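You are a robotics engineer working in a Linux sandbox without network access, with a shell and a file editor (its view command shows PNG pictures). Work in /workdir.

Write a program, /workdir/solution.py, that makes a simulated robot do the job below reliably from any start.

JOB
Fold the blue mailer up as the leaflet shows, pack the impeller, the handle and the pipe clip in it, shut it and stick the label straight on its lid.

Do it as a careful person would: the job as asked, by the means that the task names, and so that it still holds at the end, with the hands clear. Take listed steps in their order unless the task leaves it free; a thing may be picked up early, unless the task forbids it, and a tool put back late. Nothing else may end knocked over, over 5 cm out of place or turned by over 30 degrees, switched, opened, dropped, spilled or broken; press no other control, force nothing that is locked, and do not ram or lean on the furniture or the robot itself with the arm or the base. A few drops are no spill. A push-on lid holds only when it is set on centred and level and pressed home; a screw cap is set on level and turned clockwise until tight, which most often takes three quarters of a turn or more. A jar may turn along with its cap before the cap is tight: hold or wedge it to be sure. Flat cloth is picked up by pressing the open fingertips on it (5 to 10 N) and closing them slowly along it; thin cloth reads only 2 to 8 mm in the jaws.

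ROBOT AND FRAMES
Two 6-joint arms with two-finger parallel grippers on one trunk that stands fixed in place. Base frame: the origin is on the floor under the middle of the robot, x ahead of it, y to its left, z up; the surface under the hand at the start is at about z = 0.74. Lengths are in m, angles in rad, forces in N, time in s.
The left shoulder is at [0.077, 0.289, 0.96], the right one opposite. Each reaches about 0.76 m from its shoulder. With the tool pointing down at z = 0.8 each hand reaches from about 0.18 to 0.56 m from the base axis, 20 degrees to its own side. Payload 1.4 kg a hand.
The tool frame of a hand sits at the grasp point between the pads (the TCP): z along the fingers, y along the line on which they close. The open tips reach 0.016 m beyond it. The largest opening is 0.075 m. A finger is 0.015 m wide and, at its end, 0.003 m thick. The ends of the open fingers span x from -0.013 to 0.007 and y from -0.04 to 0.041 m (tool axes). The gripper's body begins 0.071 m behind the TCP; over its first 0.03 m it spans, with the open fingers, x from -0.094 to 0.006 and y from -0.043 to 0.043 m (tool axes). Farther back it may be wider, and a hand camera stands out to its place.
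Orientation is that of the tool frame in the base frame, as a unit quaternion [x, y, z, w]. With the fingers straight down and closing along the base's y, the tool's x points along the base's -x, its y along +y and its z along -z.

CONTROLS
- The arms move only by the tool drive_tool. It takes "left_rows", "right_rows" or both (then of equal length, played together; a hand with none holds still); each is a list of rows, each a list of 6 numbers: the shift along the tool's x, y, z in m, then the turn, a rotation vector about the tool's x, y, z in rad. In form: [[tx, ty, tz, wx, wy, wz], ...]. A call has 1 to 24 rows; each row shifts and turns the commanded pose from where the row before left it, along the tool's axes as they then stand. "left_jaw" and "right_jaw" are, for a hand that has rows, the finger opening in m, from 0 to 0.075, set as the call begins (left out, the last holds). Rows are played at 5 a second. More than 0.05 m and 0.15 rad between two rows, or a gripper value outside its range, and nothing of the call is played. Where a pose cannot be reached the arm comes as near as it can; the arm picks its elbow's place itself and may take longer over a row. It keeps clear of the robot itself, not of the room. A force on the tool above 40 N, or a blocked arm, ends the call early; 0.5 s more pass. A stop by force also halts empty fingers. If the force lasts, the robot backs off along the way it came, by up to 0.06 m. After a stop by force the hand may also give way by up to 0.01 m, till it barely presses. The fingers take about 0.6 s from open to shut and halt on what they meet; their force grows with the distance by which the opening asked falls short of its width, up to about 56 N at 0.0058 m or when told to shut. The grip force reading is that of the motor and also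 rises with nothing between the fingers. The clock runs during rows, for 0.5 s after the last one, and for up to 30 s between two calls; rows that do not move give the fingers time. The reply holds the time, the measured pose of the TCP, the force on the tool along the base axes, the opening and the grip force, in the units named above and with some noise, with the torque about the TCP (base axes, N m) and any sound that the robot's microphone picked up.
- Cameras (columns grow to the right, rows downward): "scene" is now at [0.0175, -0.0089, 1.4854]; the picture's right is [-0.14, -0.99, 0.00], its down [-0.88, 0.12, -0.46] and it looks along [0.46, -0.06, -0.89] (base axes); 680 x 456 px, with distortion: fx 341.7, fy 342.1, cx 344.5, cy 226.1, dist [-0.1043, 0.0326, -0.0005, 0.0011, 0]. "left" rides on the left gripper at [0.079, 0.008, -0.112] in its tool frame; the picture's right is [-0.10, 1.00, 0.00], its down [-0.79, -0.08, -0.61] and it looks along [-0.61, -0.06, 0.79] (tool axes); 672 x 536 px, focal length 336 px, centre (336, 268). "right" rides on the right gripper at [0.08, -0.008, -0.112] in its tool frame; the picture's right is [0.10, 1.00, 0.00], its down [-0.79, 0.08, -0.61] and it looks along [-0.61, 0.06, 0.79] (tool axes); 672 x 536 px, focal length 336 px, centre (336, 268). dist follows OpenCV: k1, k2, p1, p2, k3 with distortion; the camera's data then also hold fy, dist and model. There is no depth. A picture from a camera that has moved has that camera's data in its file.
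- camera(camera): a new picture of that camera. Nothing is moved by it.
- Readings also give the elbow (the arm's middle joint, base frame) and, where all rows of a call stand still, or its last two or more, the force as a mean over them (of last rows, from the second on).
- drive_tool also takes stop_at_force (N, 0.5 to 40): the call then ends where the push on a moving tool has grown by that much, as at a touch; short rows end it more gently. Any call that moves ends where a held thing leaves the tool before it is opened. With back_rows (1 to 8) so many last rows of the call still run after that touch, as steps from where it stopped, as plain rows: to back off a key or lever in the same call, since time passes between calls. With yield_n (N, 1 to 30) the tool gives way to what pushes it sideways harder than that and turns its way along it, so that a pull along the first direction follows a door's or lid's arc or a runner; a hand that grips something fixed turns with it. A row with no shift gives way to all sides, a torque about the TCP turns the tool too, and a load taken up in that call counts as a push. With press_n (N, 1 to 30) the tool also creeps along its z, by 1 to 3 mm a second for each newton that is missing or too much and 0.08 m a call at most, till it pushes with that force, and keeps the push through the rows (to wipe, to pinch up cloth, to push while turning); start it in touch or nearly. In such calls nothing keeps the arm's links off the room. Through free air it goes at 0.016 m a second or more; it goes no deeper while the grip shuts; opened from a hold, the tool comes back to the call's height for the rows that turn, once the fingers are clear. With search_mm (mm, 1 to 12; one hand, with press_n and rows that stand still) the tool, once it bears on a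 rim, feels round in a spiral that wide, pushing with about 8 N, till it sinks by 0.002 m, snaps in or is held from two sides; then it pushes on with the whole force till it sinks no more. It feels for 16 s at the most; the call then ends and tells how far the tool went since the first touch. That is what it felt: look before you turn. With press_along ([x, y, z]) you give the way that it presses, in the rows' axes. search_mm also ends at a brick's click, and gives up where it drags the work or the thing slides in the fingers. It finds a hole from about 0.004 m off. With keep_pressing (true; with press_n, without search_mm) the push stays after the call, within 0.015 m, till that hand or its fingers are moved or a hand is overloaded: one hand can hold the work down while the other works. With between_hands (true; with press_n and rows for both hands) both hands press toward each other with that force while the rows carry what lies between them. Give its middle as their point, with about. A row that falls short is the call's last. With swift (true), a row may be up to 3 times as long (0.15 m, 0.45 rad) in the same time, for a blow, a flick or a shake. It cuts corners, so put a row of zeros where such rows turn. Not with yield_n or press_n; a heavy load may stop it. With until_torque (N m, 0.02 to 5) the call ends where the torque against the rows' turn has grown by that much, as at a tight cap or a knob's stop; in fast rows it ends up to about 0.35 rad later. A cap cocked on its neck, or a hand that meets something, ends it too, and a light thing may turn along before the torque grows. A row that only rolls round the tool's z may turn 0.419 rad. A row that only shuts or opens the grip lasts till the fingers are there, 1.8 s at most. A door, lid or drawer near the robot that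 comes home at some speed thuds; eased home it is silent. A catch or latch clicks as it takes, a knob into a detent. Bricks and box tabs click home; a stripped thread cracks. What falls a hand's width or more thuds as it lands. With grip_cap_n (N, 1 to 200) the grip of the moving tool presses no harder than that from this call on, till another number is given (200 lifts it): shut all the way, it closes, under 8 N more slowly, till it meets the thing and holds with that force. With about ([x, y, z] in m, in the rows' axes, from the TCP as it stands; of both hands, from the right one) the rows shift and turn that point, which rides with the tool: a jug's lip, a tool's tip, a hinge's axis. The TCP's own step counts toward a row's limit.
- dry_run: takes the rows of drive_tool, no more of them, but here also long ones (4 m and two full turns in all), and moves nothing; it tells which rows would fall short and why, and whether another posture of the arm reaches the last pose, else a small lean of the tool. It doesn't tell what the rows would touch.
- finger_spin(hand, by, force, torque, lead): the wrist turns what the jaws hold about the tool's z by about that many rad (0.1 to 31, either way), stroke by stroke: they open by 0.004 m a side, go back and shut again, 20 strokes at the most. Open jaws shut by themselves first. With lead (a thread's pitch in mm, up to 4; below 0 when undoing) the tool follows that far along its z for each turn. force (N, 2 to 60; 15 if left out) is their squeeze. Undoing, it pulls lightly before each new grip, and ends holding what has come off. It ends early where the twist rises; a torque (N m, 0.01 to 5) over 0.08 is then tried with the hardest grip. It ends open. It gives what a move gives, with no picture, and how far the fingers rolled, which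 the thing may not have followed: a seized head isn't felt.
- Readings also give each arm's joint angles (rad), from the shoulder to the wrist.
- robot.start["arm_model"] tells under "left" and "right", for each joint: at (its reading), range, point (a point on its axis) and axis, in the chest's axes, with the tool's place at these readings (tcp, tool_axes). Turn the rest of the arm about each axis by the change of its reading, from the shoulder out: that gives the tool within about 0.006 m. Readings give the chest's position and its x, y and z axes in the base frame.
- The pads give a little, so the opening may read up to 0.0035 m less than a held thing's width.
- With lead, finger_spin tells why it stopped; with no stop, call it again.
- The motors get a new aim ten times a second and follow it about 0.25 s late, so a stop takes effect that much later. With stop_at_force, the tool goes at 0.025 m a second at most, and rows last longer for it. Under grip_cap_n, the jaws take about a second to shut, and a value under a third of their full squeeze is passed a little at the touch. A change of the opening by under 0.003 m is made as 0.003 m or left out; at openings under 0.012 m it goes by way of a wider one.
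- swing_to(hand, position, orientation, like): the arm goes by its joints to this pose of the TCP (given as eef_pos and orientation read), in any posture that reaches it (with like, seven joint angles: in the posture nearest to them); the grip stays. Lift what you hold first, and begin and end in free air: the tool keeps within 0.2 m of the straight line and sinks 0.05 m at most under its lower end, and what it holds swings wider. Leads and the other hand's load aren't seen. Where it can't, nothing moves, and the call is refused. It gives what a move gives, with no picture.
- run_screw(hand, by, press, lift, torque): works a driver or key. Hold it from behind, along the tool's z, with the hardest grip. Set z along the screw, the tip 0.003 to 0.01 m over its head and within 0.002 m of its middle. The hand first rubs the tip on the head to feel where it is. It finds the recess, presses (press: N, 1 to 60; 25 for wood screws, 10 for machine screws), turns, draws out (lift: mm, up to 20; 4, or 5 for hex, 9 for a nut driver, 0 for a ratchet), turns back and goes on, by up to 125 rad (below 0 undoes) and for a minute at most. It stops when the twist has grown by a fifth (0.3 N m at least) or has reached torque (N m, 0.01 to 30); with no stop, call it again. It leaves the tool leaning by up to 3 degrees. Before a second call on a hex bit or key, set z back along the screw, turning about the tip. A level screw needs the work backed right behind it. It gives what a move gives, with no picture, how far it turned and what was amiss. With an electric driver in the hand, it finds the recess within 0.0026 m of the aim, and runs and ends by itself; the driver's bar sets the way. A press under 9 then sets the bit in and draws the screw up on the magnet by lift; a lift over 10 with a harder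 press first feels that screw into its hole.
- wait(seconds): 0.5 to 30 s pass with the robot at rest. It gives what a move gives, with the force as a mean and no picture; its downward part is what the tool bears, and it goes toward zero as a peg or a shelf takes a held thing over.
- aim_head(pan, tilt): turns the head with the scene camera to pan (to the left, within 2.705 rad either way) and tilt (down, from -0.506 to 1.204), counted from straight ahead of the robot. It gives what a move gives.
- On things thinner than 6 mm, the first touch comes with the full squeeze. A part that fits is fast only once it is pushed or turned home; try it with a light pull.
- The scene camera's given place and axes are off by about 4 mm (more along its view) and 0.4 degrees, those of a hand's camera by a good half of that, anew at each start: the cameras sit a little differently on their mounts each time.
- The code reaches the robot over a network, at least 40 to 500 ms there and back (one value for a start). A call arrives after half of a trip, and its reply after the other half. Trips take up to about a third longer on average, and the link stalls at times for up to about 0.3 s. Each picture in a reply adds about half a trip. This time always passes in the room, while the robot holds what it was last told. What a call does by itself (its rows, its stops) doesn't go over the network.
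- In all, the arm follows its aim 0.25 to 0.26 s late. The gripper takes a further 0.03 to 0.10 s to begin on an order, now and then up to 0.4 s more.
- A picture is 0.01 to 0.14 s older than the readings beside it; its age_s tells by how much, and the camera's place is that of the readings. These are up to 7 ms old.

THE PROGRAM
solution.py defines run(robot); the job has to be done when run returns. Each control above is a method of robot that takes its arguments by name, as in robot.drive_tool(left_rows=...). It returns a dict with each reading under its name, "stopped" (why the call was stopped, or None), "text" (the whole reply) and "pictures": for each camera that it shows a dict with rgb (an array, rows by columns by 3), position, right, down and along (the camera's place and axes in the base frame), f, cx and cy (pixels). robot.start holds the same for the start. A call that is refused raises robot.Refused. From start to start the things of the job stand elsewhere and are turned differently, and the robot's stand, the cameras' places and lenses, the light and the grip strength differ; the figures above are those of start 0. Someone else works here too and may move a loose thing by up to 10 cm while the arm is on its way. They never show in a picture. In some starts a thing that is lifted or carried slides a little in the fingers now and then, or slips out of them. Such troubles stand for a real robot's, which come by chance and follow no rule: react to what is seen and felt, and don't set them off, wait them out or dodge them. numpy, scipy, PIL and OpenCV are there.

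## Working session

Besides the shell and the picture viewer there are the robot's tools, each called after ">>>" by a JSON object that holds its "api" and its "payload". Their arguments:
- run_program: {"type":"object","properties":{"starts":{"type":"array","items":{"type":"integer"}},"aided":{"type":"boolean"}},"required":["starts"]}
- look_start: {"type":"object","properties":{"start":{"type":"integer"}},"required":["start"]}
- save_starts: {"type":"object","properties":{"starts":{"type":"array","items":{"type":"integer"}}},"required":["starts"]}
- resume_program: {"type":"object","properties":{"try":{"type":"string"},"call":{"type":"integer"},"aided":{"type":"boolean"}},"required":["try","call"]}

Start 0 reads:
t: 0.0
left_eef_pos: [0.3186, 0.1059, 0.9539]
left_orientation: [0.003, 1.0, 0.002, 0.003]
left_force: [0.2, 1.1, -0.2]
left_ft_torque: [0.0, 0.0, 0.0]
left_gripper_width: 0.0749
left_grasp_force: 0.0
left_joint angles: [0.574, 0.335, 0.0, 1.534, 1.269, 1.578, 0.567]
left_elbow: [0.15, 0.242, 1.2088]
right_eef_pos: [0.3322, -0.211, 0.9536]
right_orientation: [-0.004, 1.0, 0.004, -0.003]
right_force: [-1.0, 0.9, 0.1]
right_ft_torque: [0.01, -0.01, -0.03]
right_gripper_width: 0.0749
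right_grasp_force: 0.3
right_joint angles: [0.271, 0.222, 0.0, 1.682, 1.239, 1.56, 0.264]
right_elbow: [0.135, -0.2791, 1.218]
chest position: [0.0001, -0.0002, 0.96]
chest axes: [[1.0, -0.0002, 0.0], [0.0002, 1.0, 0.0], [0.0, 0.0, 1.0]]
head pan, tilt: [-0.14, 1.093]
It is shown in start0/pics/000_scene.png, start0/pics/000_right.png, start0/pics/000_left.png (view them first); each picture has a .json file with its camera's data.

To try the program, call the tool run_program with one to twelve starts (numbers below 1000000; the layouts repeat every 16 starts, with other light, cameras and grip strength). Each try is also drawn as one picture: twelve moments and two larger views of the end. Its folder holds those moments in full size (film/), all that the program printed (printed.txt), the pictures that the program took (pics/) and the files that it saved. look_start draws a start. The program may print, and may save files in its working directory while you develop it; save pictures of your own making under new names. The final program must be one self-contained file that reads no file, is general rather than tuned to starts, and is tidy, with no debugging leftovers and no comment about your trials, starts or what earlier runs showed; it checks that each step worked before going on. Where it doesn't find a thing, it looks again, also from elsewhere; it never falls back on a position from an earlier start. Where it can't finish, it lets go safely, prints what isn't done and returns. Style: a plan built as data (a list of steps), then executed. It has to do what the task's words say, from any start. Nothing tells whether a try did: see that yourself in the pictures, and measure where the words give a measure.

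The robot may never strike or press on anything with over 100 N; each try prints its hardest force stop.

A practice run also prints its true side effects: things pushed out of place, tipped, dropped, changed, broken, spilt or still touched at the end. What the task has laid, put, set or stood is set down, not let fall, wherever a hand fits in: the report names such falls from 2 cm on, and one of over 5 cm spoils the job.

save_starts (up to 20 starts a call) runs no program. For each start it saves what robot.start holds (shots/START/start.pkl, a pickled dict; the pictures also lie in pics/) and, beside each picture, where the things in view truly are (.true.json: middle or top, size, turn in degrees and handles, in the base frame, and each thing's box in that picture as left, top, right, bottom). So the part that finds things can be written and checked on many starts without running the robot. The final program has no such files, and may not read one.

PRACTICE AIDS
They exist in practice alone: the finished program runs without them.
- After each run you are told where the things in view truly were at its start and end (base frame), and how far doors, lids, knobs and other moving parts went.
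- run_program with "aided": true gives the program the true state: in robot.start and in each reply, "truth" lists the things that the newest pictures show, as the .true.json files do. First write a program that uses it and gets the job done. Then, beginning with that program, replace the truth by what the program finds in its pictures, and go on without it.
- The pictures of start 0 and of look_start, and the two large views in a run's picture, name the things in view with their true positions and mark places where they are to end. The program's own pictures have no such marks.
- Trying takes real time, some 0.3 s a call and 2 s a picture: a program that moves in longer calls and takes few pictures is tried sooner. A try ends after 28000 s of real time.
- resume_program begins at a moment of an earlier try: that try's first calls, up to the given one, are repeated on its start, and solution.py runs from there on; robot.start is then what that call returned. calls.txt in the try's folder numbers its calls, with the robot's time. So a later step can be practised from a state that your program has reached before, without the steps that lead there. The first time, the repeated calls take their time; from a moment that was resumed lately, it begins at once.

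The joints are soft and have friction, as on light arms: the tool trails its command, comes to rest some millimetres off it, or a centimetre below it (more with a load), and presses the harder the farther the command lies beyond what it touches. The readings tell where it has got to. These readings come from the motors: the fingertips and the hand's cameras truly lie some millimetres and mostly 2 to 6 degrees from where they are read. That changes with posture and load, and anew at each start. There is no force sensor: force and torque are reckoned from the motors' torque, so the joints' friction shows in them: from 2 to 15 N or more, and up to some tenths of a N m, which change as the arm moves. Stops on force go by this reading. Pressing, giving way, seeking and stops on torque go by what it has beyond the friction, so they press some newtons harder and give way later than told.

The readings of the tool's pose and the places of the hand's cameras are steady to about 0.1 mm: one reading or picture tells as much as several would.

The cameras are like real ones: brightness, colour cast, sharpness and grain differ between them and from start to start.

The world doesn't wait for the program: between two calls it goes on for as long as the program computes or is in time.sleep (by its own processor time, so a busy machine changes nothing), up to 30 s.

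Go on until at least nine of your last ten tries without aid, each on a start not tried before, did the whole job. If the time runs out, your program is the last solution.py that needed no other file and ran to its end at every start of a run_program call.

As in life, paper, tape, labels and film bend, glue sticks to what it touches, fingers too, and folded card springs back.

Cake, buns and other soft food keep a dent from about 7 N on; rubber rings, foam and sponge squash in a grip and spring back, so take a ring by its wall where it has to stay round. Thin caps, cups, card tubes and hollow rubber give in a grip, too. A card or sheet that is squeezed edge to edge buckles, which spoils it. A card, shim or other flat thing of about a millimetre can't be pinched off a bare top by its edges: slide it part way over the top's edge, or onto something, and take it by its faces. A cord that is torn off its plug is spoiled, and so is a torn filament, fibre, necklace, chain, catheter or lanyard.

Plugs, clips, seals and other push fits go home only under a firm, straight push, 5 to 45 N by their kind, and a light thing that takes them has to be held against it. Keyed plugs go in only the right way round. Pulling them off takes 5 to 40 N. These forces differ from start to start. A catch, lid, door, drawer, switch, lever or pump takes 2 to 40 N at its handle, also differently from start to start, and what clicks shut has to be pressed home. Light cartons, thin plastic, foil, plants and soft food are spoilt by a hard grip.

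```bash
cd /workdir; ls -laR . | head -50; cat start0/pics/*.json; nproc; free -g; python3 --version; pip list 2>/dev/null
```

```text
.:
total 16
drwxr-xr-x  4 agent agent 4096 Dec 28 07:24 .
drwxr-xr-x 22 root  root  4096 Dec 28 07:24 ..
drwxr-xr-x  2 agent agent 4096 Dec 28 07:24 pics
drwxr-xr-x  3 agent agent 4096 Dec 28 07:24 start0

./pics:
total 8
drwxr-xr-x 2 agent agent 4096 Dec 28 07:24 .
drwxr-xr-x 4 agent agent 4096 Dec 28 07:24 ..

./start0:
total 12
drwxr-xr-x 3 agent agent 4096 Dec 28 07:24 .
drwxr-xr-x 4 agent agent 4096 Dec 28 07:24 ..
drwxr-xr-x 2 agent agent 4096 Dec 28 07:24 pics

./start0/pics:
total 1500
drwxr-xr-x 2 agent agent   4096 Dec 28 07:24 .
drwxr-xr-x 3 agent agent   4096 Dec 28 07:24 ..
-rw-r--r-- 1 agent agent    196 Jan  1  1970 000_left.json
-rw-r--r-- 1 agent agent 522652 Jan  1  1970 000_left.png
-rw-r--r-- 1 agent agent    197 Jan  1  1970 000_right.json
-rw-r--r-- 1 agent agent 530132 Jan  1  1970 000_right.png
-rw-r--r-- 1 agent agent    278 Jan  1  1970 000_scene.json
-rw-r--r-- 1 agent agent 455352 Jan  1  1970 000_scene.png
{"position": [0.2374, 0.114, 1.0657], "right": [0.1044, 0.9945, 0.0048], "down": [0.7824, -0.085, 0.6169], "along": [0.6139, -0.0607, -0.787], "f": 336.2, "cx": 336.0, "cy": 268.0, "age_s": 0.042}{"position": [0.2537, -0.2206, 1.0653], "right": [-0.105, 0.9945, 0.0098], "down": [0.7892, 0.0773, 0.6093], "along": [0.6051, 0.0717, -0.7929], "f": 336.2, "cx": 336.0, "cy": 268.0, "age_s": 0.02}{"position": [0.0175, -0.0089, 1.4854], "right": [-0.139, -0.9903, 0.0], "down": [-0.8795, 0.1235, -0.4595], "along": [0.4551, -0.0639, -0.8882], "f": 341.7, "cx": 344.5, "cy": 226.1, "fy": 342.1, "dist": [-0.1043, 0.0326, -0.0005, 0.0011, 0], "model": "radial", "age_s": 0.036}2
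               total        used        free      shared  buff/cache   available
Mem:               3           0           3           0           0           3
Swap:              0           0           0
Python 3.13.15
```

View /workdir/start0/pics/000_scene.png

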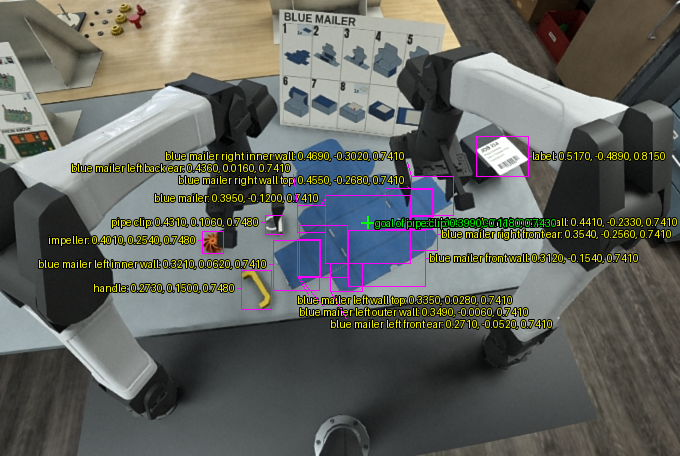

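View /workdir/start0/pics/000_right.png

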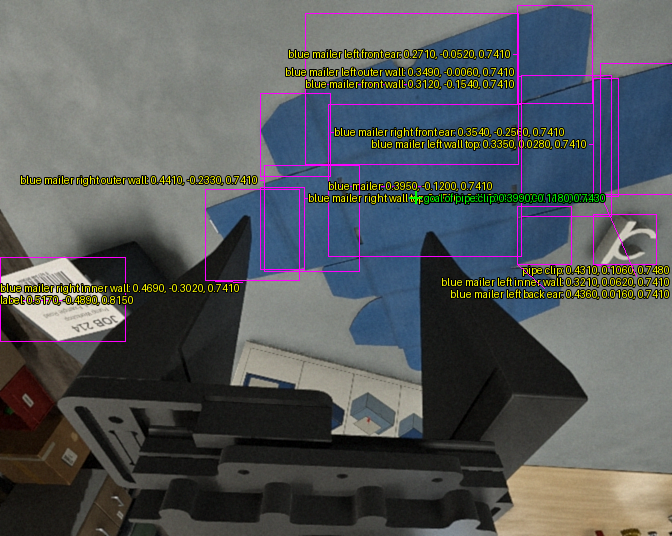

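View /workdir/start0/pics/000_left.png

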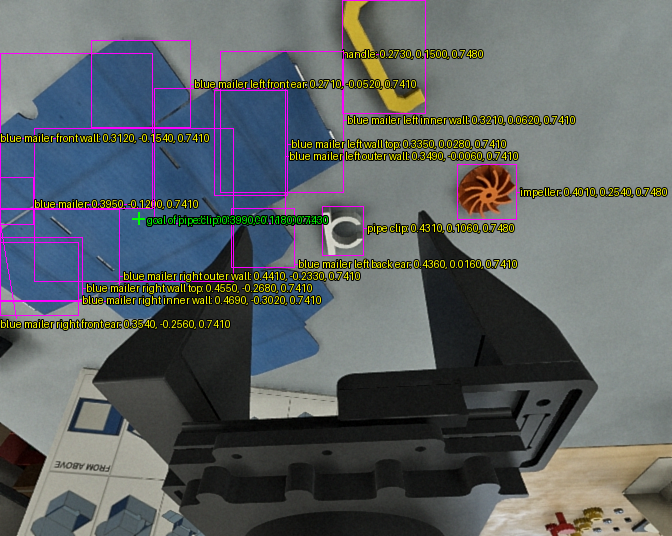

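>>> {"api": "save_starts", "payload": {"starts": [0,1,2,3,4,5,6,7,8,9,10,11,12,13,14,15]}}

```text
shots/0: start.pkl, pics/000_scene.true.json, pics/000_right.true.json, pics/000_left.true.json
shots/1: start.pkl, pics/000_scene.true.json, pics/000_right.true.json, pics/000_left.true.json
shots/2: start.pkl, pics/000_scene.true.json, pics/000_right.true.json, pics/000_left.true.json
shots/3: start.pkl, pics/000_scene.true.json, pics/000_right.true.json, pics/000_left.true.json
shots/4: start.pkl, pics/000_scene.true.json, pics/000_right.true.json, pics/000_left.true.json
shots/5: start.pkl, pics/000_scene.true.json, pics/000_right.true.json, pics/000_left.true.json
shots/6: start.pkl, pics/000_scene.true.json, pics/000_right.true.json, pics/000_left.true.json
shots/7: start.pkl, pics/000_scene.true.json, pics/000_right.true.json, pics/000_left.true.json
shots/8: start.pkl, pics/000_scene.true.json, pics/000_right.true.json, pics/000_left.true.json
shots/9: start.pkl, pics/000_scene.true.json, pics/000_right.true.json, pics/000_left.true.json
shots/10: start.pkl, pics/000_scene.true.json, pics/000_right.true.json, pics/000_left.true.json
shots/11: start.pkl, pics/000_scene.true.json, pics/000_right.true.json, pics/000_left.true.json
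shots/12: start.pkl, pics/000_scene.true.json, pics/000_right.true.json, pics/000_left.true.json
shots/13: start.pkl, pics/000_scene.true.json, pics/000_right.true.json, pics/000_left.true.json
shots/14: start.pkl, pics/000_scene.true.json, pics/000_right.true.json, pics/000_left.true.json
shots/15: start.pkl, pics/000_scene.true.json, pics/000_right.true.json, pics/000_left.true.json
```

```bash
cd /workdir; ls -la shots/0 shots/0/pics; python3 -c "
import json,pickle
for c in ['scene','left','right']:
    d=json.load(open(f'shots/0/pics/000_{c}.true.json'))
    print(c)
    if isinstance(d,list):
        for x in d: print(x)
    else: print(json.dumps(d,indent=0)[:6000])
s=pickle.load(open('shots/0/start.pkl','rb'))
for k,v in s.items():
    if k!='pictures': print(k,':',v)
for k,v in s['pictures'].items(): print(k,{a:(b if a!='rgb' else b.shape) for a,b in v.items()})
"; python3 -c "import numpy,scipy,cv2,PIL;print(numpy.__version__,scipy.__version__,cv2.__version__,PIL.__version__)"; python3 -c "import matplotlib" ; python3 -c "import mujoco"; which gcc g++ cc
```

```text
shots/0:
total 3036
drwxr-xr-x  3 agent agent    4096 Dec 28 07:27 .
drwxr-xr-x 18 agent agent    4096 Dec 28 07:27 ..
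drwxr-xr-x  2 agent agent    4096 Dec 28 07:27 pics
-rw-r--r--  1 agent agent 3096259 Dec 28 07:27 start.pkl

shots/0/pics:
total 1508
drwxr-xr-x 2 agent agent   4096 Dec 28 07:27 .
drwxr-xr-x 3 agent agent   4096 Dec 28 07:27 ..
-rw-r--r-- 1 agent agent    196 Jan  1  1970 000_left.json
-rw-r--r-- 1 agent agent 524813 Jan  1  1970 000_left.png
-rw-r--r-- 1 agent agent   3298 Jan  1  1970 000_left.true.json
-rw-r--r-- 1 agent agent    197 Jan  1  1970 000_right.json
-rw-r--r-- 1 agent agent 537773 Jan  1  1970 000_right.png
-rw-r--r-- 1 agent agent   3282 Jan  1  1970 000_right.true.json
-rw-r--r-- 1 agent agent    278 Jan  1  1970 000_scene.json
-rw-r--r-- 1 agent agent 438896 Jan  1  1970 000_scene.png
-rw-r--r-- 1 agent agent   3349 Jan  1  1970 000_scene.true.json
scene
{
"time_s": 0.0,
"things": [
{
"name": "blue mailer",
"centre": [
0.395,
-0.12,
0.741
],
"size": [
0.176,
0.113,
0.003
],
"yaw": -68.0,
"tilt": 0,
"foot_top_z": [
0.74,
0.743
],
"box": [
325,
195,
410,
263
]
},
{
"name": "impeller",
"centre": [
0.401,
0.254,
0.748
],
"size": [
0.053,
0.053,
0.016
],
"yaw": -122.0,
"tilt": 0,
"foot_top_z": [
0.74,
0.756
],
"box": [
202,
231,
223,
253
]
},
{
"name": "blue mailer inside",
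"top": [
0.399,
-0.118,
0.743
],
"size": [
0.132,
0.086
],
"yaw": -68.0
},
{
"name": "handle",
"centre": [
0.273,
0.15,
0.748
],
"size": [
0.095,
0.03,
0.016
],
"yaw": -152.0,
"tilt": 0,
"foot_top_z": [
0.74,
0.756
],
"box": [
241,
270,
271,
309
]
},
{
"name": "pipe clip",
"centre": [
0.431,
0.106,
0.748
],
"size": [
0.054,
0.04,
0.016
],
"yaw": 1.0,
"tilt": 0,
"foot_top_z": [
0.74,
0.756
],
"box": [
265,
215,
283,
234
]
},
{
"name": "label",
"centre": [
0.517,
-0.489,
0.815
],
"size": [
0.1,
0.091,
0.0
],
"yaw": -67.0,
"tilt": 0,
"foot_top_z": [
0.814,
0.816
],
"box": [
476,
136,
528,
176
]
},
{
"name": "blue mailer left inner wall",
"centre": [
0.321,
0.062,
0.741
],
"handles": [
[
0.311,
0.086,
0.741
]
],
"moves": "turns",
"axis": [
0.93,
0.38,
0.0
],
"pivot": [
0.334,
0.031,
0.741
],
"now": 0.0,
"shut_open": [
90.0,
0.0
],
"box": [
273,
240,
319,
290
]
},
{
"name": "blue mailer right front ear",
"centre": [
0.354,
-0.256,
0.741
],
"handles": [
[
0.365,
-0.272,
0.741
]
],
"moves": "turns",
"axis": [
-0.93,
-0.38,
0.0
],
"pivot": [
0.343,
-0.233,
0.741
],
"now": -0.0,
"shut_open": [
90.0,
0.0
],
"box": [
410,
222,
437,
250
]
},
{
"name": "blue mailer front wall",
"centre": [
0.312,
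-0.154,
0.741
],
"moves": "turns",
"axis": [
-0.38,
0.93,
0.0
],
"pivot": [
0.343,
-0.141,
0.741
],
"now": 0.0,
"shut_open": [
90.0,
0.0
],
"box": [
348,
230,
425,
286
]
},
{
"name": "blue mailer left wall top",
"centre": [
0.335,
0.028,
0.741
],
"moves": "turns",
"axis": [
0.93,
0.38,
0.0
],
"pivot": [
0.336,
0.025,
0.741
],
"now": 0.0,
"shut_open": [
90.0,
0.0
],
"box": [
297,
239,
320,
276
]
},
{
"name": "blue mailer right outer wall",
"centre": [
0.441,
-0.233,
0.741
],
"moves": "turns",
"axis": [
-0.93,
-0.38,
0.0
],
"pivot": [
0.428,
-0.202,
0.741
],
"now": -0.0,
"shut_open": [
90.0,
0.0
],
"box": [
385,
188,
432,
229
]
},
{
"name": "blue mailer left outer wall",
"centre": [
0.349,
-0.006,
0.741
],
"moves": "turns",
"axis": [
0.93,
0.38,
0.0
],
"pivot": [
0.362,
-0.038,
0.741
],
"now": -0.0,
"shut_open": [
90.0,
0.0
],
"box": [
299,
225,
347,
277
]
},
{
"name": "blue mailer right wall top",
"centre": [
0.455,
-0.268,
0.741
],
"moves": "turns",
"axis": [
-0.93,
-0.38,
0.0
],
"pivot": [
0.454,
-0.265,
0.741
],
"now": 0.0,
"shut_open": [
90.0,
0.0
],
"box": [
411,
189,
433,
216
]
},
{
"name": "blue mailer left back ear",
"centre": [
0.436,
0.016,
0.741
],
"handles": [
[
0.425,
0.032,
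0.741
]
],
"moves": "turns",
"axis": [
0.93,
0.38,
0.0
],
"pivot": [
0.448,
-0.007,
0.741
],
"now": 0.0,
"shut_open": [
90.0,
0.0
],
"box": [
297,
205,
325,
232
]
},
{
"name": "blue mailer right inner wall",
"centre": [
0.469,
-0.302,
0.741
],
"handles": [
[
0.479,
-0.326,
0.741
]
],
"moves": "turns",
"axis": [
-0.93,
-0.38,
0.0
],
"pivot": [
0.457,
-0.271,
0.741
],
"now": 0.0,
"shut_open": [
90.0,
0.0
],
"box": [
411,
176,
453,
215
]
},
{
"name": "blue mailer left front ear",
"centre": [
0.271,
-0.052,
0.741
],
"handles": [
[
0.267,
-0.032,
0.741
]
],
"moves": "turns",
"axis": [
0.93,
0.38,
0.0
],
"pivot": [
0.279,
-0.076,
0.741
],
"now": -0.0,
"shut_open": [
90.0,
0.0
],
"box": [
330,
263,
362,
291
]
}
]
}
left
{
"time_s": 0.0,
"things": [
{
"name": "blue mailer",
"centre": [
0.395,
-0.12,
0.741
],
"size": [
0.176,
0.113,
0.003
],
"yaw": -68.0,
"tilt": 0,
"foot_top_z": [
0.74,
0.743
],
"box": [
34,
128,
233,
281
]
},
{
"name": "impeller",
"centre": [
0.401,
0.254,
0.748
],
"size": [
0.053,
0.053,
0.016
],
"yaw": -122.0,
"tilt": 0,
"foot_top_z": [
0.74,
0.756
],
"box": [
457,
164,
516,
219
]
},
{
"name": "blue mailer inside",
"top": [
0.399,
-0.118,
0.743
],
"size": [
0.132,
0.086
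],
"yaw": -68.0
},
{
"name": "handle",
"centre": [
0.273,
0.15,
0.748
],
"size": [
0.095,
0.03,
0.016
],
"yaw": -152.0,
"tilt": 0,
"foot_top_z": [
0.74,
0.756
],
"box": [
342,
0,
425,
113
]
},
{
"name": "pipe clip",
"centre": [
0.431,
0.106,
0.748
],
"size": [
0.054,
0.04,
0.016
],
"yaw": 1.0,
"tilt": 0,
"foot_top_z": [
0.74,
0.756
],
"box": [
322,
206,
363,
255
]
},
{
"name": "label",
"centre": [
0.517,
-0.489,
0.815
],
"size": [
0.1,
0.091,
0.0
],
"yaw": -67.0,
"tilt": 0,
"foot_top_z": [
0.814,
0.816
]
},
{
"name": "blue mailer left inner wall",
"centre": [
0.321,
0.062,
0.741
],
"handles": [
[
0.311,
0.086,
0.741
]
],
"moves": "turns",
"axis": [
0.93,
0.38,
0.0
],
"pivot": [
0.334,
0.031,
0.741
],
"now": 0.0,
"shut_open": [
90.0,
0.0
],
"box": [
220,
51,
343,
192
]
},
{
"name": "blue mailer right front ear",
"centre": [
0.354,
-0.256,
0.741
],
"handles": [
[
0.365,
-0.272,
0.741
]
],
"moves": "turns",
"axis": [
-0.93,
-0.38,
0.0
],
"pivot": [
0.343,
-0.233,
0.741
],
"now": -0.0,
"shut_open": [
90.0,
0.0
],
"box": [
0,
177,
33,
224
]
},
{
"name": "blue mailer front wall",
"centre": [
0.312,
-0.154,
0.741
],
"moves": "turns",
"axis": [
-0.38,
0.93,
0.0
],
"pivot": [
0.343,
-0.141,
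0.741
],
"now": 0.0,
"shut_open": [
90.0,
0.0
],
"box": [
0,
53,
152,
208
]
},
{
"name": "blue mailer left wall top",
"centre": [
0.335,
0.028,
0.741
],
"moves": "turns",
"axis": [
0.93,
0.38,
0.0
],
"pivot": [
0.336,
0.025,
0.741
],
"now": 0.0,
"shut_open": [
90.0,
0.0
],
"box": [
214,
90,
287,
195
]
},
{
"name": "blue mailer right outer wall",
"centre": [
0.441,
-0.233,
0.741
],
"moves": "turns",
"axis": [
-0.93,
-0.38,
0.0
],
"pivot": [
0.428,
-0.202,
0.741
],
"now": -0.0,
"shut_open": [
90.0,
0.0
],
"box": [
0,
209,
119,
301
]
},
{
"name": "blue mailer left outer wall",
"centre": [
0.349,
-0.006,
0.741
],
"moves": "turns",
"axis": [
0.93,
0.38,
0.0
],
"pivot": [
0.362,
-0.038,
0.741
],
"now": -0.0,
"shut_open": [
90.0,
0.0
],
"box": [
154,
88,
285,
223
]
},
{
"name": "blue mailer right wall top",
"centre": [
0.455,
-0.268,
0.741
],
"moves": "turns",
"axis": [
-0.93,
-0.38,
0.0
],
"pivot": [
0.454,
-0.265,
0.741
],
"now": 0.0,
"shut_open": [
90.0,
0.0
],
"box": [
0,
237,
82,
300
]
},
{
"name": "blue mailer left back ear",
"centre": [
0.436,
0.016,
0.741
],
"handles": [
[
0.425,
0.032,
0.741
]
],
"moves": "turns",
"axis": [
0.93,
0.38,
0.0
],
"pivot": [
0.448,
-0.007,
0.741
],
"now": 0.0,
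"shut_open": [
90.0,
0.0
],
"box": [
231,
208,
294,
267
]
},
{
"name": "blue mailer right inner wall",
"centre": [
0.469,
-0.302,
0.741
],
"handles": [
[
0.479,
-0.326,
0.741
]
],
"moves": "turns",
"axis": [
-0.93,
-0.38,
0.0
],
"pivot": [
0.457,
-0.271,
0.741
],
"now": 0.0,
"shut_open": [
90.0,
0.0
],
"box": [
0,
242,
78,
315
]
},
{
"name": "blue mailer left front ear",
"centre": [
0.271,
-0.052,
0.741
],
"handles": [
[
0.267,
-0.032,
0.741
]
],
"moves": "turns",
"axis": [
0.93,
0.38,
0.0
],
"pivot": [
0.279,
-0.076,
0.741
],
"now": -0.0,
"shut_open": [
90.0,
0.0
],
"box": [
91,
40,
190,
127
]
}
]
}
right
{
"time_s": 0.0,
"things": [
{
"name": "blue mailer",
"centre": [
0.395,
-0.12,
0.741
],
"size": [
0.176,
0.113,
0.003
],
"yaw": -68.0,
"tilt": 0,
"foot_top_z": [
0.74,
0.743
],
"box": [
328,
104,
521,
256
]
},
{
"name": "impeller",
"centre": [
0.401,
0.254,
0.748
],
"size": [
0.053,
0.053,
0.016
],
"yaw": -122.0,
"tilt": 0,
"foot_top_z": [
0.74,
0.756
]
},
{
"name": "blue mailer inside",
"top": [
0.399,
-0.118,
0.743
],
"size": [
0.132,
0.086
],
"yaw": -68.0
},
{
"name": "handle",
"centre": [
0.273,
0.15,
0.748
],
"size": [
0.095,
0.03,
0.016
],
"yaw": -152.0,
"tilt": 0,
"foot_top_z": [
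0.74,
0.756
]
},
{
"name": "pipe clip",
"centre": [
0.431,
0.106,
0.748
],
"size": [
0.054,
0.04,
0.016
],
"yaw": 1.0,
"tilt": 0,
"foot_top_z": [
0.74,
0.756
],
"box": [
593,
214,
656,
264
]
},
{
"name": "label",
"centre": [
0.517,
-0.489,
0.815
],
"size": [
0.1,
0.091,
0.0
],
"yaw": -67.0,
"tilt": 0,
"foot_top_z": [
0.814,
0.816
],
"box": [
0,
257,
125,
341
]
},
{
"name": "blue mailer left inner wall",
"centre": [
0.321,
0.062,
0.741
],
"handles": [
[
0.311,
0.086,
0.741
]
],
"moves": "turns",
"axis": [
0.93,
0.38,
0.0
],
"pivot": [
0.334,
0.031,
0.741
],
"now": 0.0,
"shut_open": [
90.0,
0.0
],
"box": [
600,
63,
672,
194
]
},
{
"name": "blue mailer right front ear",
"centre": [
0.354,
-0.256,
0.741
],
"handles": [
[
0.365,
-0.272,
0.741
]
],
"moves": "turns",
"axis": [
-0.93,
-0.38,
0.0
],
"pivot": [
0.343,
-0.233,
0.741
],
"now": -0.0,
"shut_open": [
90.0,
0.0
],
"box": [
260,
93,
330,
176
]
},
{
"name": "blue mailer front wall",
"centre": [
0.312,
-0.154,
0.741
],
"moves": "turns",
"axis": [
-0.38,
0.93,
0.0
],
"pivot": [
0.343,
-0.141,
0.741
],
"now": 0.0,
"shut_open": [
90.0,
0.0
],
"box": [
305,
13,
518,
164
]
},
{
"name": "blue mailer left wall top",
"centre": [
0.335,
0.028,
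0.741
],
"moves": "turns",
"axis": [
0.93,
0.38,
0.0
],
"pivot": [
0.336,
0.025,
0.741
],
"now": 0.0,
"shut_open": [
90.0,
0.0
],
"box": [
593,
78,
618,
196
]
},
{
"name": "blue mailer right outer wall",
"centre": [
0.441,
-0.233,
0.741
],
"moves": "turns",
"axis": [
-0.93,
-0.38,
0.0
],
"pivot": [
0.428,
-0.202,
0.741
],
"now": -0.0,
"shut_open": [
90.0,
0.0
],
"box": [
264,
165,
359,
271
]
},
{
"name": "blue mailer left outer wall",
"centre": [
0.349,
-0.006,
0.741
],
"moves": "turns",
"axis": [
0.93,
0.38,
0.0
],
"pivot": [
0.362,
-0.038,
0.741
],
"now": -0.0,
"shut_open": [
90.0,
0.0
],
"box": [
521,
75,
611,
216
]
},
{
"name": "blue mailer right wall top",
"centre": [
0.455,
-0.268,
0.741
],
"moves": "turns",
"axis": [
-0.93,
-0.38,
0.0
],
"pivot": [
0.454,
-0.265,
0.741
],
"now": 0.0,
"shut_open": [
90.0,
0.0
],
"box": [
260,
187,
304,
269
]
},
{
"name": "blue mailer left back ear",
"centre": [
0.436,
0.016,
0.741
],
"handles": [
[
0.425,
0.032,
0.741
]
],
"moves": "turns",
"axis": [
0.93,
0.38,
0.0
],
"pivot": [
0.448,
-0.007,
0.741
],
"now": 0.0,
"shut_open": [
90.0,
0.0
],
"box": [
517,
206,
571,
264
]
},
{
"name": "blue mailer right inner wall",
"centre": [
0.469,
-0.302,
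0.741
],
"handles": [
[
0.479,
-0.326,
0.741
]
],
"moves": "turns",
"axis": [
-0.93,
-0.38,
0.0
],
"pivot": [
0.457,
-0.271,
0.741
],
"now": 0.0,
"shut_open": [
90.0,
0.0
],
"box": [
205,
189,
299,
280
]
},
{
"name": "blue mailer left front ear",
"centre": [
0.271,
-0.052,
0.741
],
"handles": [
[
0.267,
-0.032,
0.741
]
],
"moves": "turns",
"axis": [
0.93,
0.38,
0.0
],
"pivot": [
0.279,
-0.076,
0.741
],
"now": -0.0,
"shut_open": [
90.0,
0.0
],
"box": [
517,
5,
592,
103
]
}
]
}
stopped : None
text : t: 0.0
left_eef_pos: [0.3186, 0.1059, 0.9539]
left_orientation: [0.003, 1.0, 0.002, 0.003]
left_force: [0.2, 1.1, -0.2]
left_ft_torque: [0.0, 0.0, 0.0]
left_gripper_width: 0.0749
left_grasp_force: 0.0
left_joint angles: [0.574, 0.335, 0.0, 1.534, 1.269, 1.578, 0.567]
left_elbow: [0.15, 0.242, 1.2088]
right_eef_pos: [0.3322, -0.211, 0.9536]
right_orientation: [-0.004, 1.0, 0.004, -0.003]
right_force: [-1.0, 0.9, 0.1]
right_ft_torque: [0.01, -0.01, -0.03]
right_gripper_width: 0.0749
right_grasp_force: 0.3
right_joint angles: [0.271, 0.222, 0.0, 1.682, 1.239, 1.56, 0.264]
right_elbow: [0.135, -0.2791, 1.218]
chest position: [0.0001, -0.0002, 0.96]
chest axes: [[1.0, -0.0002, 0.0], [0.0002, 1.0, 0.0], [0.0, 0.0, 1.0]]
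head pan, tilt: [-0.14, 1.093]
t : 0.0
left_eef_pos : [0.3186, 0.1059, 0.9539]
left_orientation : [0.003, 1.0, 0.002, 0.003]
left_force : [0.2, 1.1, -0.2]
left_ft_torque : [0.0, 0.0, 0.0]
left_gripper_width : 0.0749
left_grasp_force : 0.0
left_joint angles : [0.574, 0.335, 0.0, 1.534, 1.269, 1.578, 0.567]
left_elbow : [0.15, 0.242, 1.2088]
right_eef_pos : [0.3322, -0.211, 0.9536]
right_orientation : [-0.004, 1.0, 0.004, -0.003]
right_force : [-1.0, 0.9, 0.1]
right_ft_torque : [0.01, -0.01, -0.03]
right_gripper_width : 0.0749
right_grasp_force : 0.3
right_joint angles : [0.271, 0.222, 0.0, 1.682, 1.239, 1.56, 0.264]
right_elbow : [0.135, -0.2791, 1.218]
chest position : [0.0001, -0.0002, 0.96]
chest axes : [[1.0, -0.0002, 0.0], [0.0002, 1.0, 0.0], [0.0, 0.0, 1.0]]
head pan, tilt : [-0.14, 1.093]
arm_model : {'left': {'at': [0.57369, 0.33598, 0.0, 1.53345, 1.26868, 1.57708, 0.56653], 'range': [[-2.58309, 3.01942], [-1.53589, 2.05949], [0.0, 0.0], [0.03491, 3.05433], [-1.53589, 1.53589], [0.03491, 3.10669], [-2.05949, 2.05949]], 'point': [[0.06, 0.3, -0.0409], [0.0768, 0.2891, 0.0], [0.0768, 0.2891, 0.0], [0.1499, 0.2419, 0.2492], [0.3614, 0.1052, 0.2345], [0.3948, 0.0837, 0.1606], [0.3618, 0.1052, 0.1252]], 'axis': [[0.0, 0.0, -1.0], [0.5428, 0.8399, 0.0], [0.0, 0.0, 0.0], [0.5428, 0.8399, 0.0], [0.5428, 0.8399, 0.0], [0.8399, -0.5428, 0.0035], [-0.0063, -0.0033, 1.0]], 'slides': [False, False, False, False, False, False, False], 'tcp': [0.3187, 0.106, -0.0061], 'tool_axes': [[-1.0, 0.0071, -0.0063], [0.0071, 1.0, 0.0034], [0.0063, 0.0033, -1.0]]}, 'right': {'at': [0.2707, 0.22201, 0.0, 1.68285, 1.23883, 1.56102, 0.2632], 'range': [[-2.58309, 3.01942], [-1.53589, 2.05949], [0.0, 0.0], [0.03491, 3.05433], [-1.53589, 1.53589], [0.03491, 3.10669], [-2.05949, 2.05949]], 'point':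 [[0.06, -0.3, -0.0409], [0.0793, -0.2946, 0.0], [0.0793, -0.2946, 0.0], [0.1353, -0.2791, 0.2575], [0.3773, -0.2119, 0.2339], [0.4152, -0.2014, 0.1598], [0.377, -0.2117, 0.1246]], 'axis': [[0.0, 0.0, 1.0], [-0.2674, 0.9636, 0.0], [0.0, 0.0, 0.0], [-0.2674, 0.9636, 0.0], [-0.2674, 0.9636, 0.0], [-0.9636, -0.2674, 0.0021], [-0.0047, 0.0089, -1.0]], 'slides': [False, False, False, False, False, False, False], 'tcp': [0.3324, -0.2108, -0.0062], 'tool_axes': [[-1.0, -0.0075, 0.0046], [-0.0075, 0.9999, 0.0089], [-0.0047, 0.0089, -1.0]]}}
scene {'position': array([ 0.0175, -0.0089,  1.4854]), 'right': array([-0.139 , -0.9903,  0.    ]), 'down': array([-0.8795,  0.1235, -0.4595]), 'along': array([ 0.4551, -0.0639, -0.8882]), 'f': 341.7, 'cx': 344.5, 'cy': 226.1, 'fy': 342.1, 'dist': array([-0.1043,  0.0326, -0.0005,  0.0011,  0.    ]), 'model': 'radial', 'age_s': 0.036, 'rgb': (456, 680, 3)}
right {'position': array([ 0.2537, -0.2206,  1.0653]), 'right': array([-0.105 ,  0.9945,  0.0098]), 'down': array([0.7892, 0.0773, 0.6093]), 'along': array([ 0.6051,  0.0717, -0.7929]), 'f': 336.2, 'cx': 336.0, 'cy': 268.0, 'age_s': 0.02, 'rgb': (536, 672, 3)}
left {'position': array([0.2374, 0.114 , 1.0657]), 'right': array([0.1044, 0.9945, 0.0048]), 'down': array([ 0.7824, -0.085 ,  0.6169]), 'along': array([ 0.6139, -0.0607, -0.787 ]), 'f': 336.2, 'cx': 336.0, 'cy': 268.0, 'age_s': 0.042, 'rgb': (536, 672, 3)}
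2.3.5 1.16.1 4.12.0 12.3.0Traceback (most recent call last):
  File "<string>", line 1, in <module>
    import matplotlib
ModuleNotFoundError: No module named 'matplotlib'
which: no gcc in (/usr/local/sbin:/usr/local/bin:/usr/sbin:/usr/bin:/sbin:/bin)
which: no g++ in (/usr/local/sbin:/usr/local/bin:/usr/sbin:/usr/bin:/sbin:/bin)
which: no cc in (/usr/local/sbin:/usr/local/bin:/usr/sbin:/usr/bin:/sbin:/bin)
```

```bash
cd /workdir; python3 - <<'E'
import pickle,numpy as np,cv2
ims=[]
for s in range(16):
    st=pickle.load(open(f'shots/{s}/start.pkl','rb'))
    im=st['pictures']['scene']['rgb'][:,:,::-1].copy()
    cv2.putText(im,str(s),(5,440),0,1,(0,255,255),2)
    ims.append(im)
for k in range(2):
    g=np.vstack([np.hstack(ims[k*8+r*2:k*8+r*2+2]) for r in range(4)])
    cv2.imwrite(f'/tmp/g{k}.png',g)
im=ims[0][0:150,270:460]
cv2.imwrite('/tmp/leaf.png',cv2.resize(im,None,fx=6,fy=6,interpolation=cv2.INTER_CUBIC))
E
```

```text
(no output)
```

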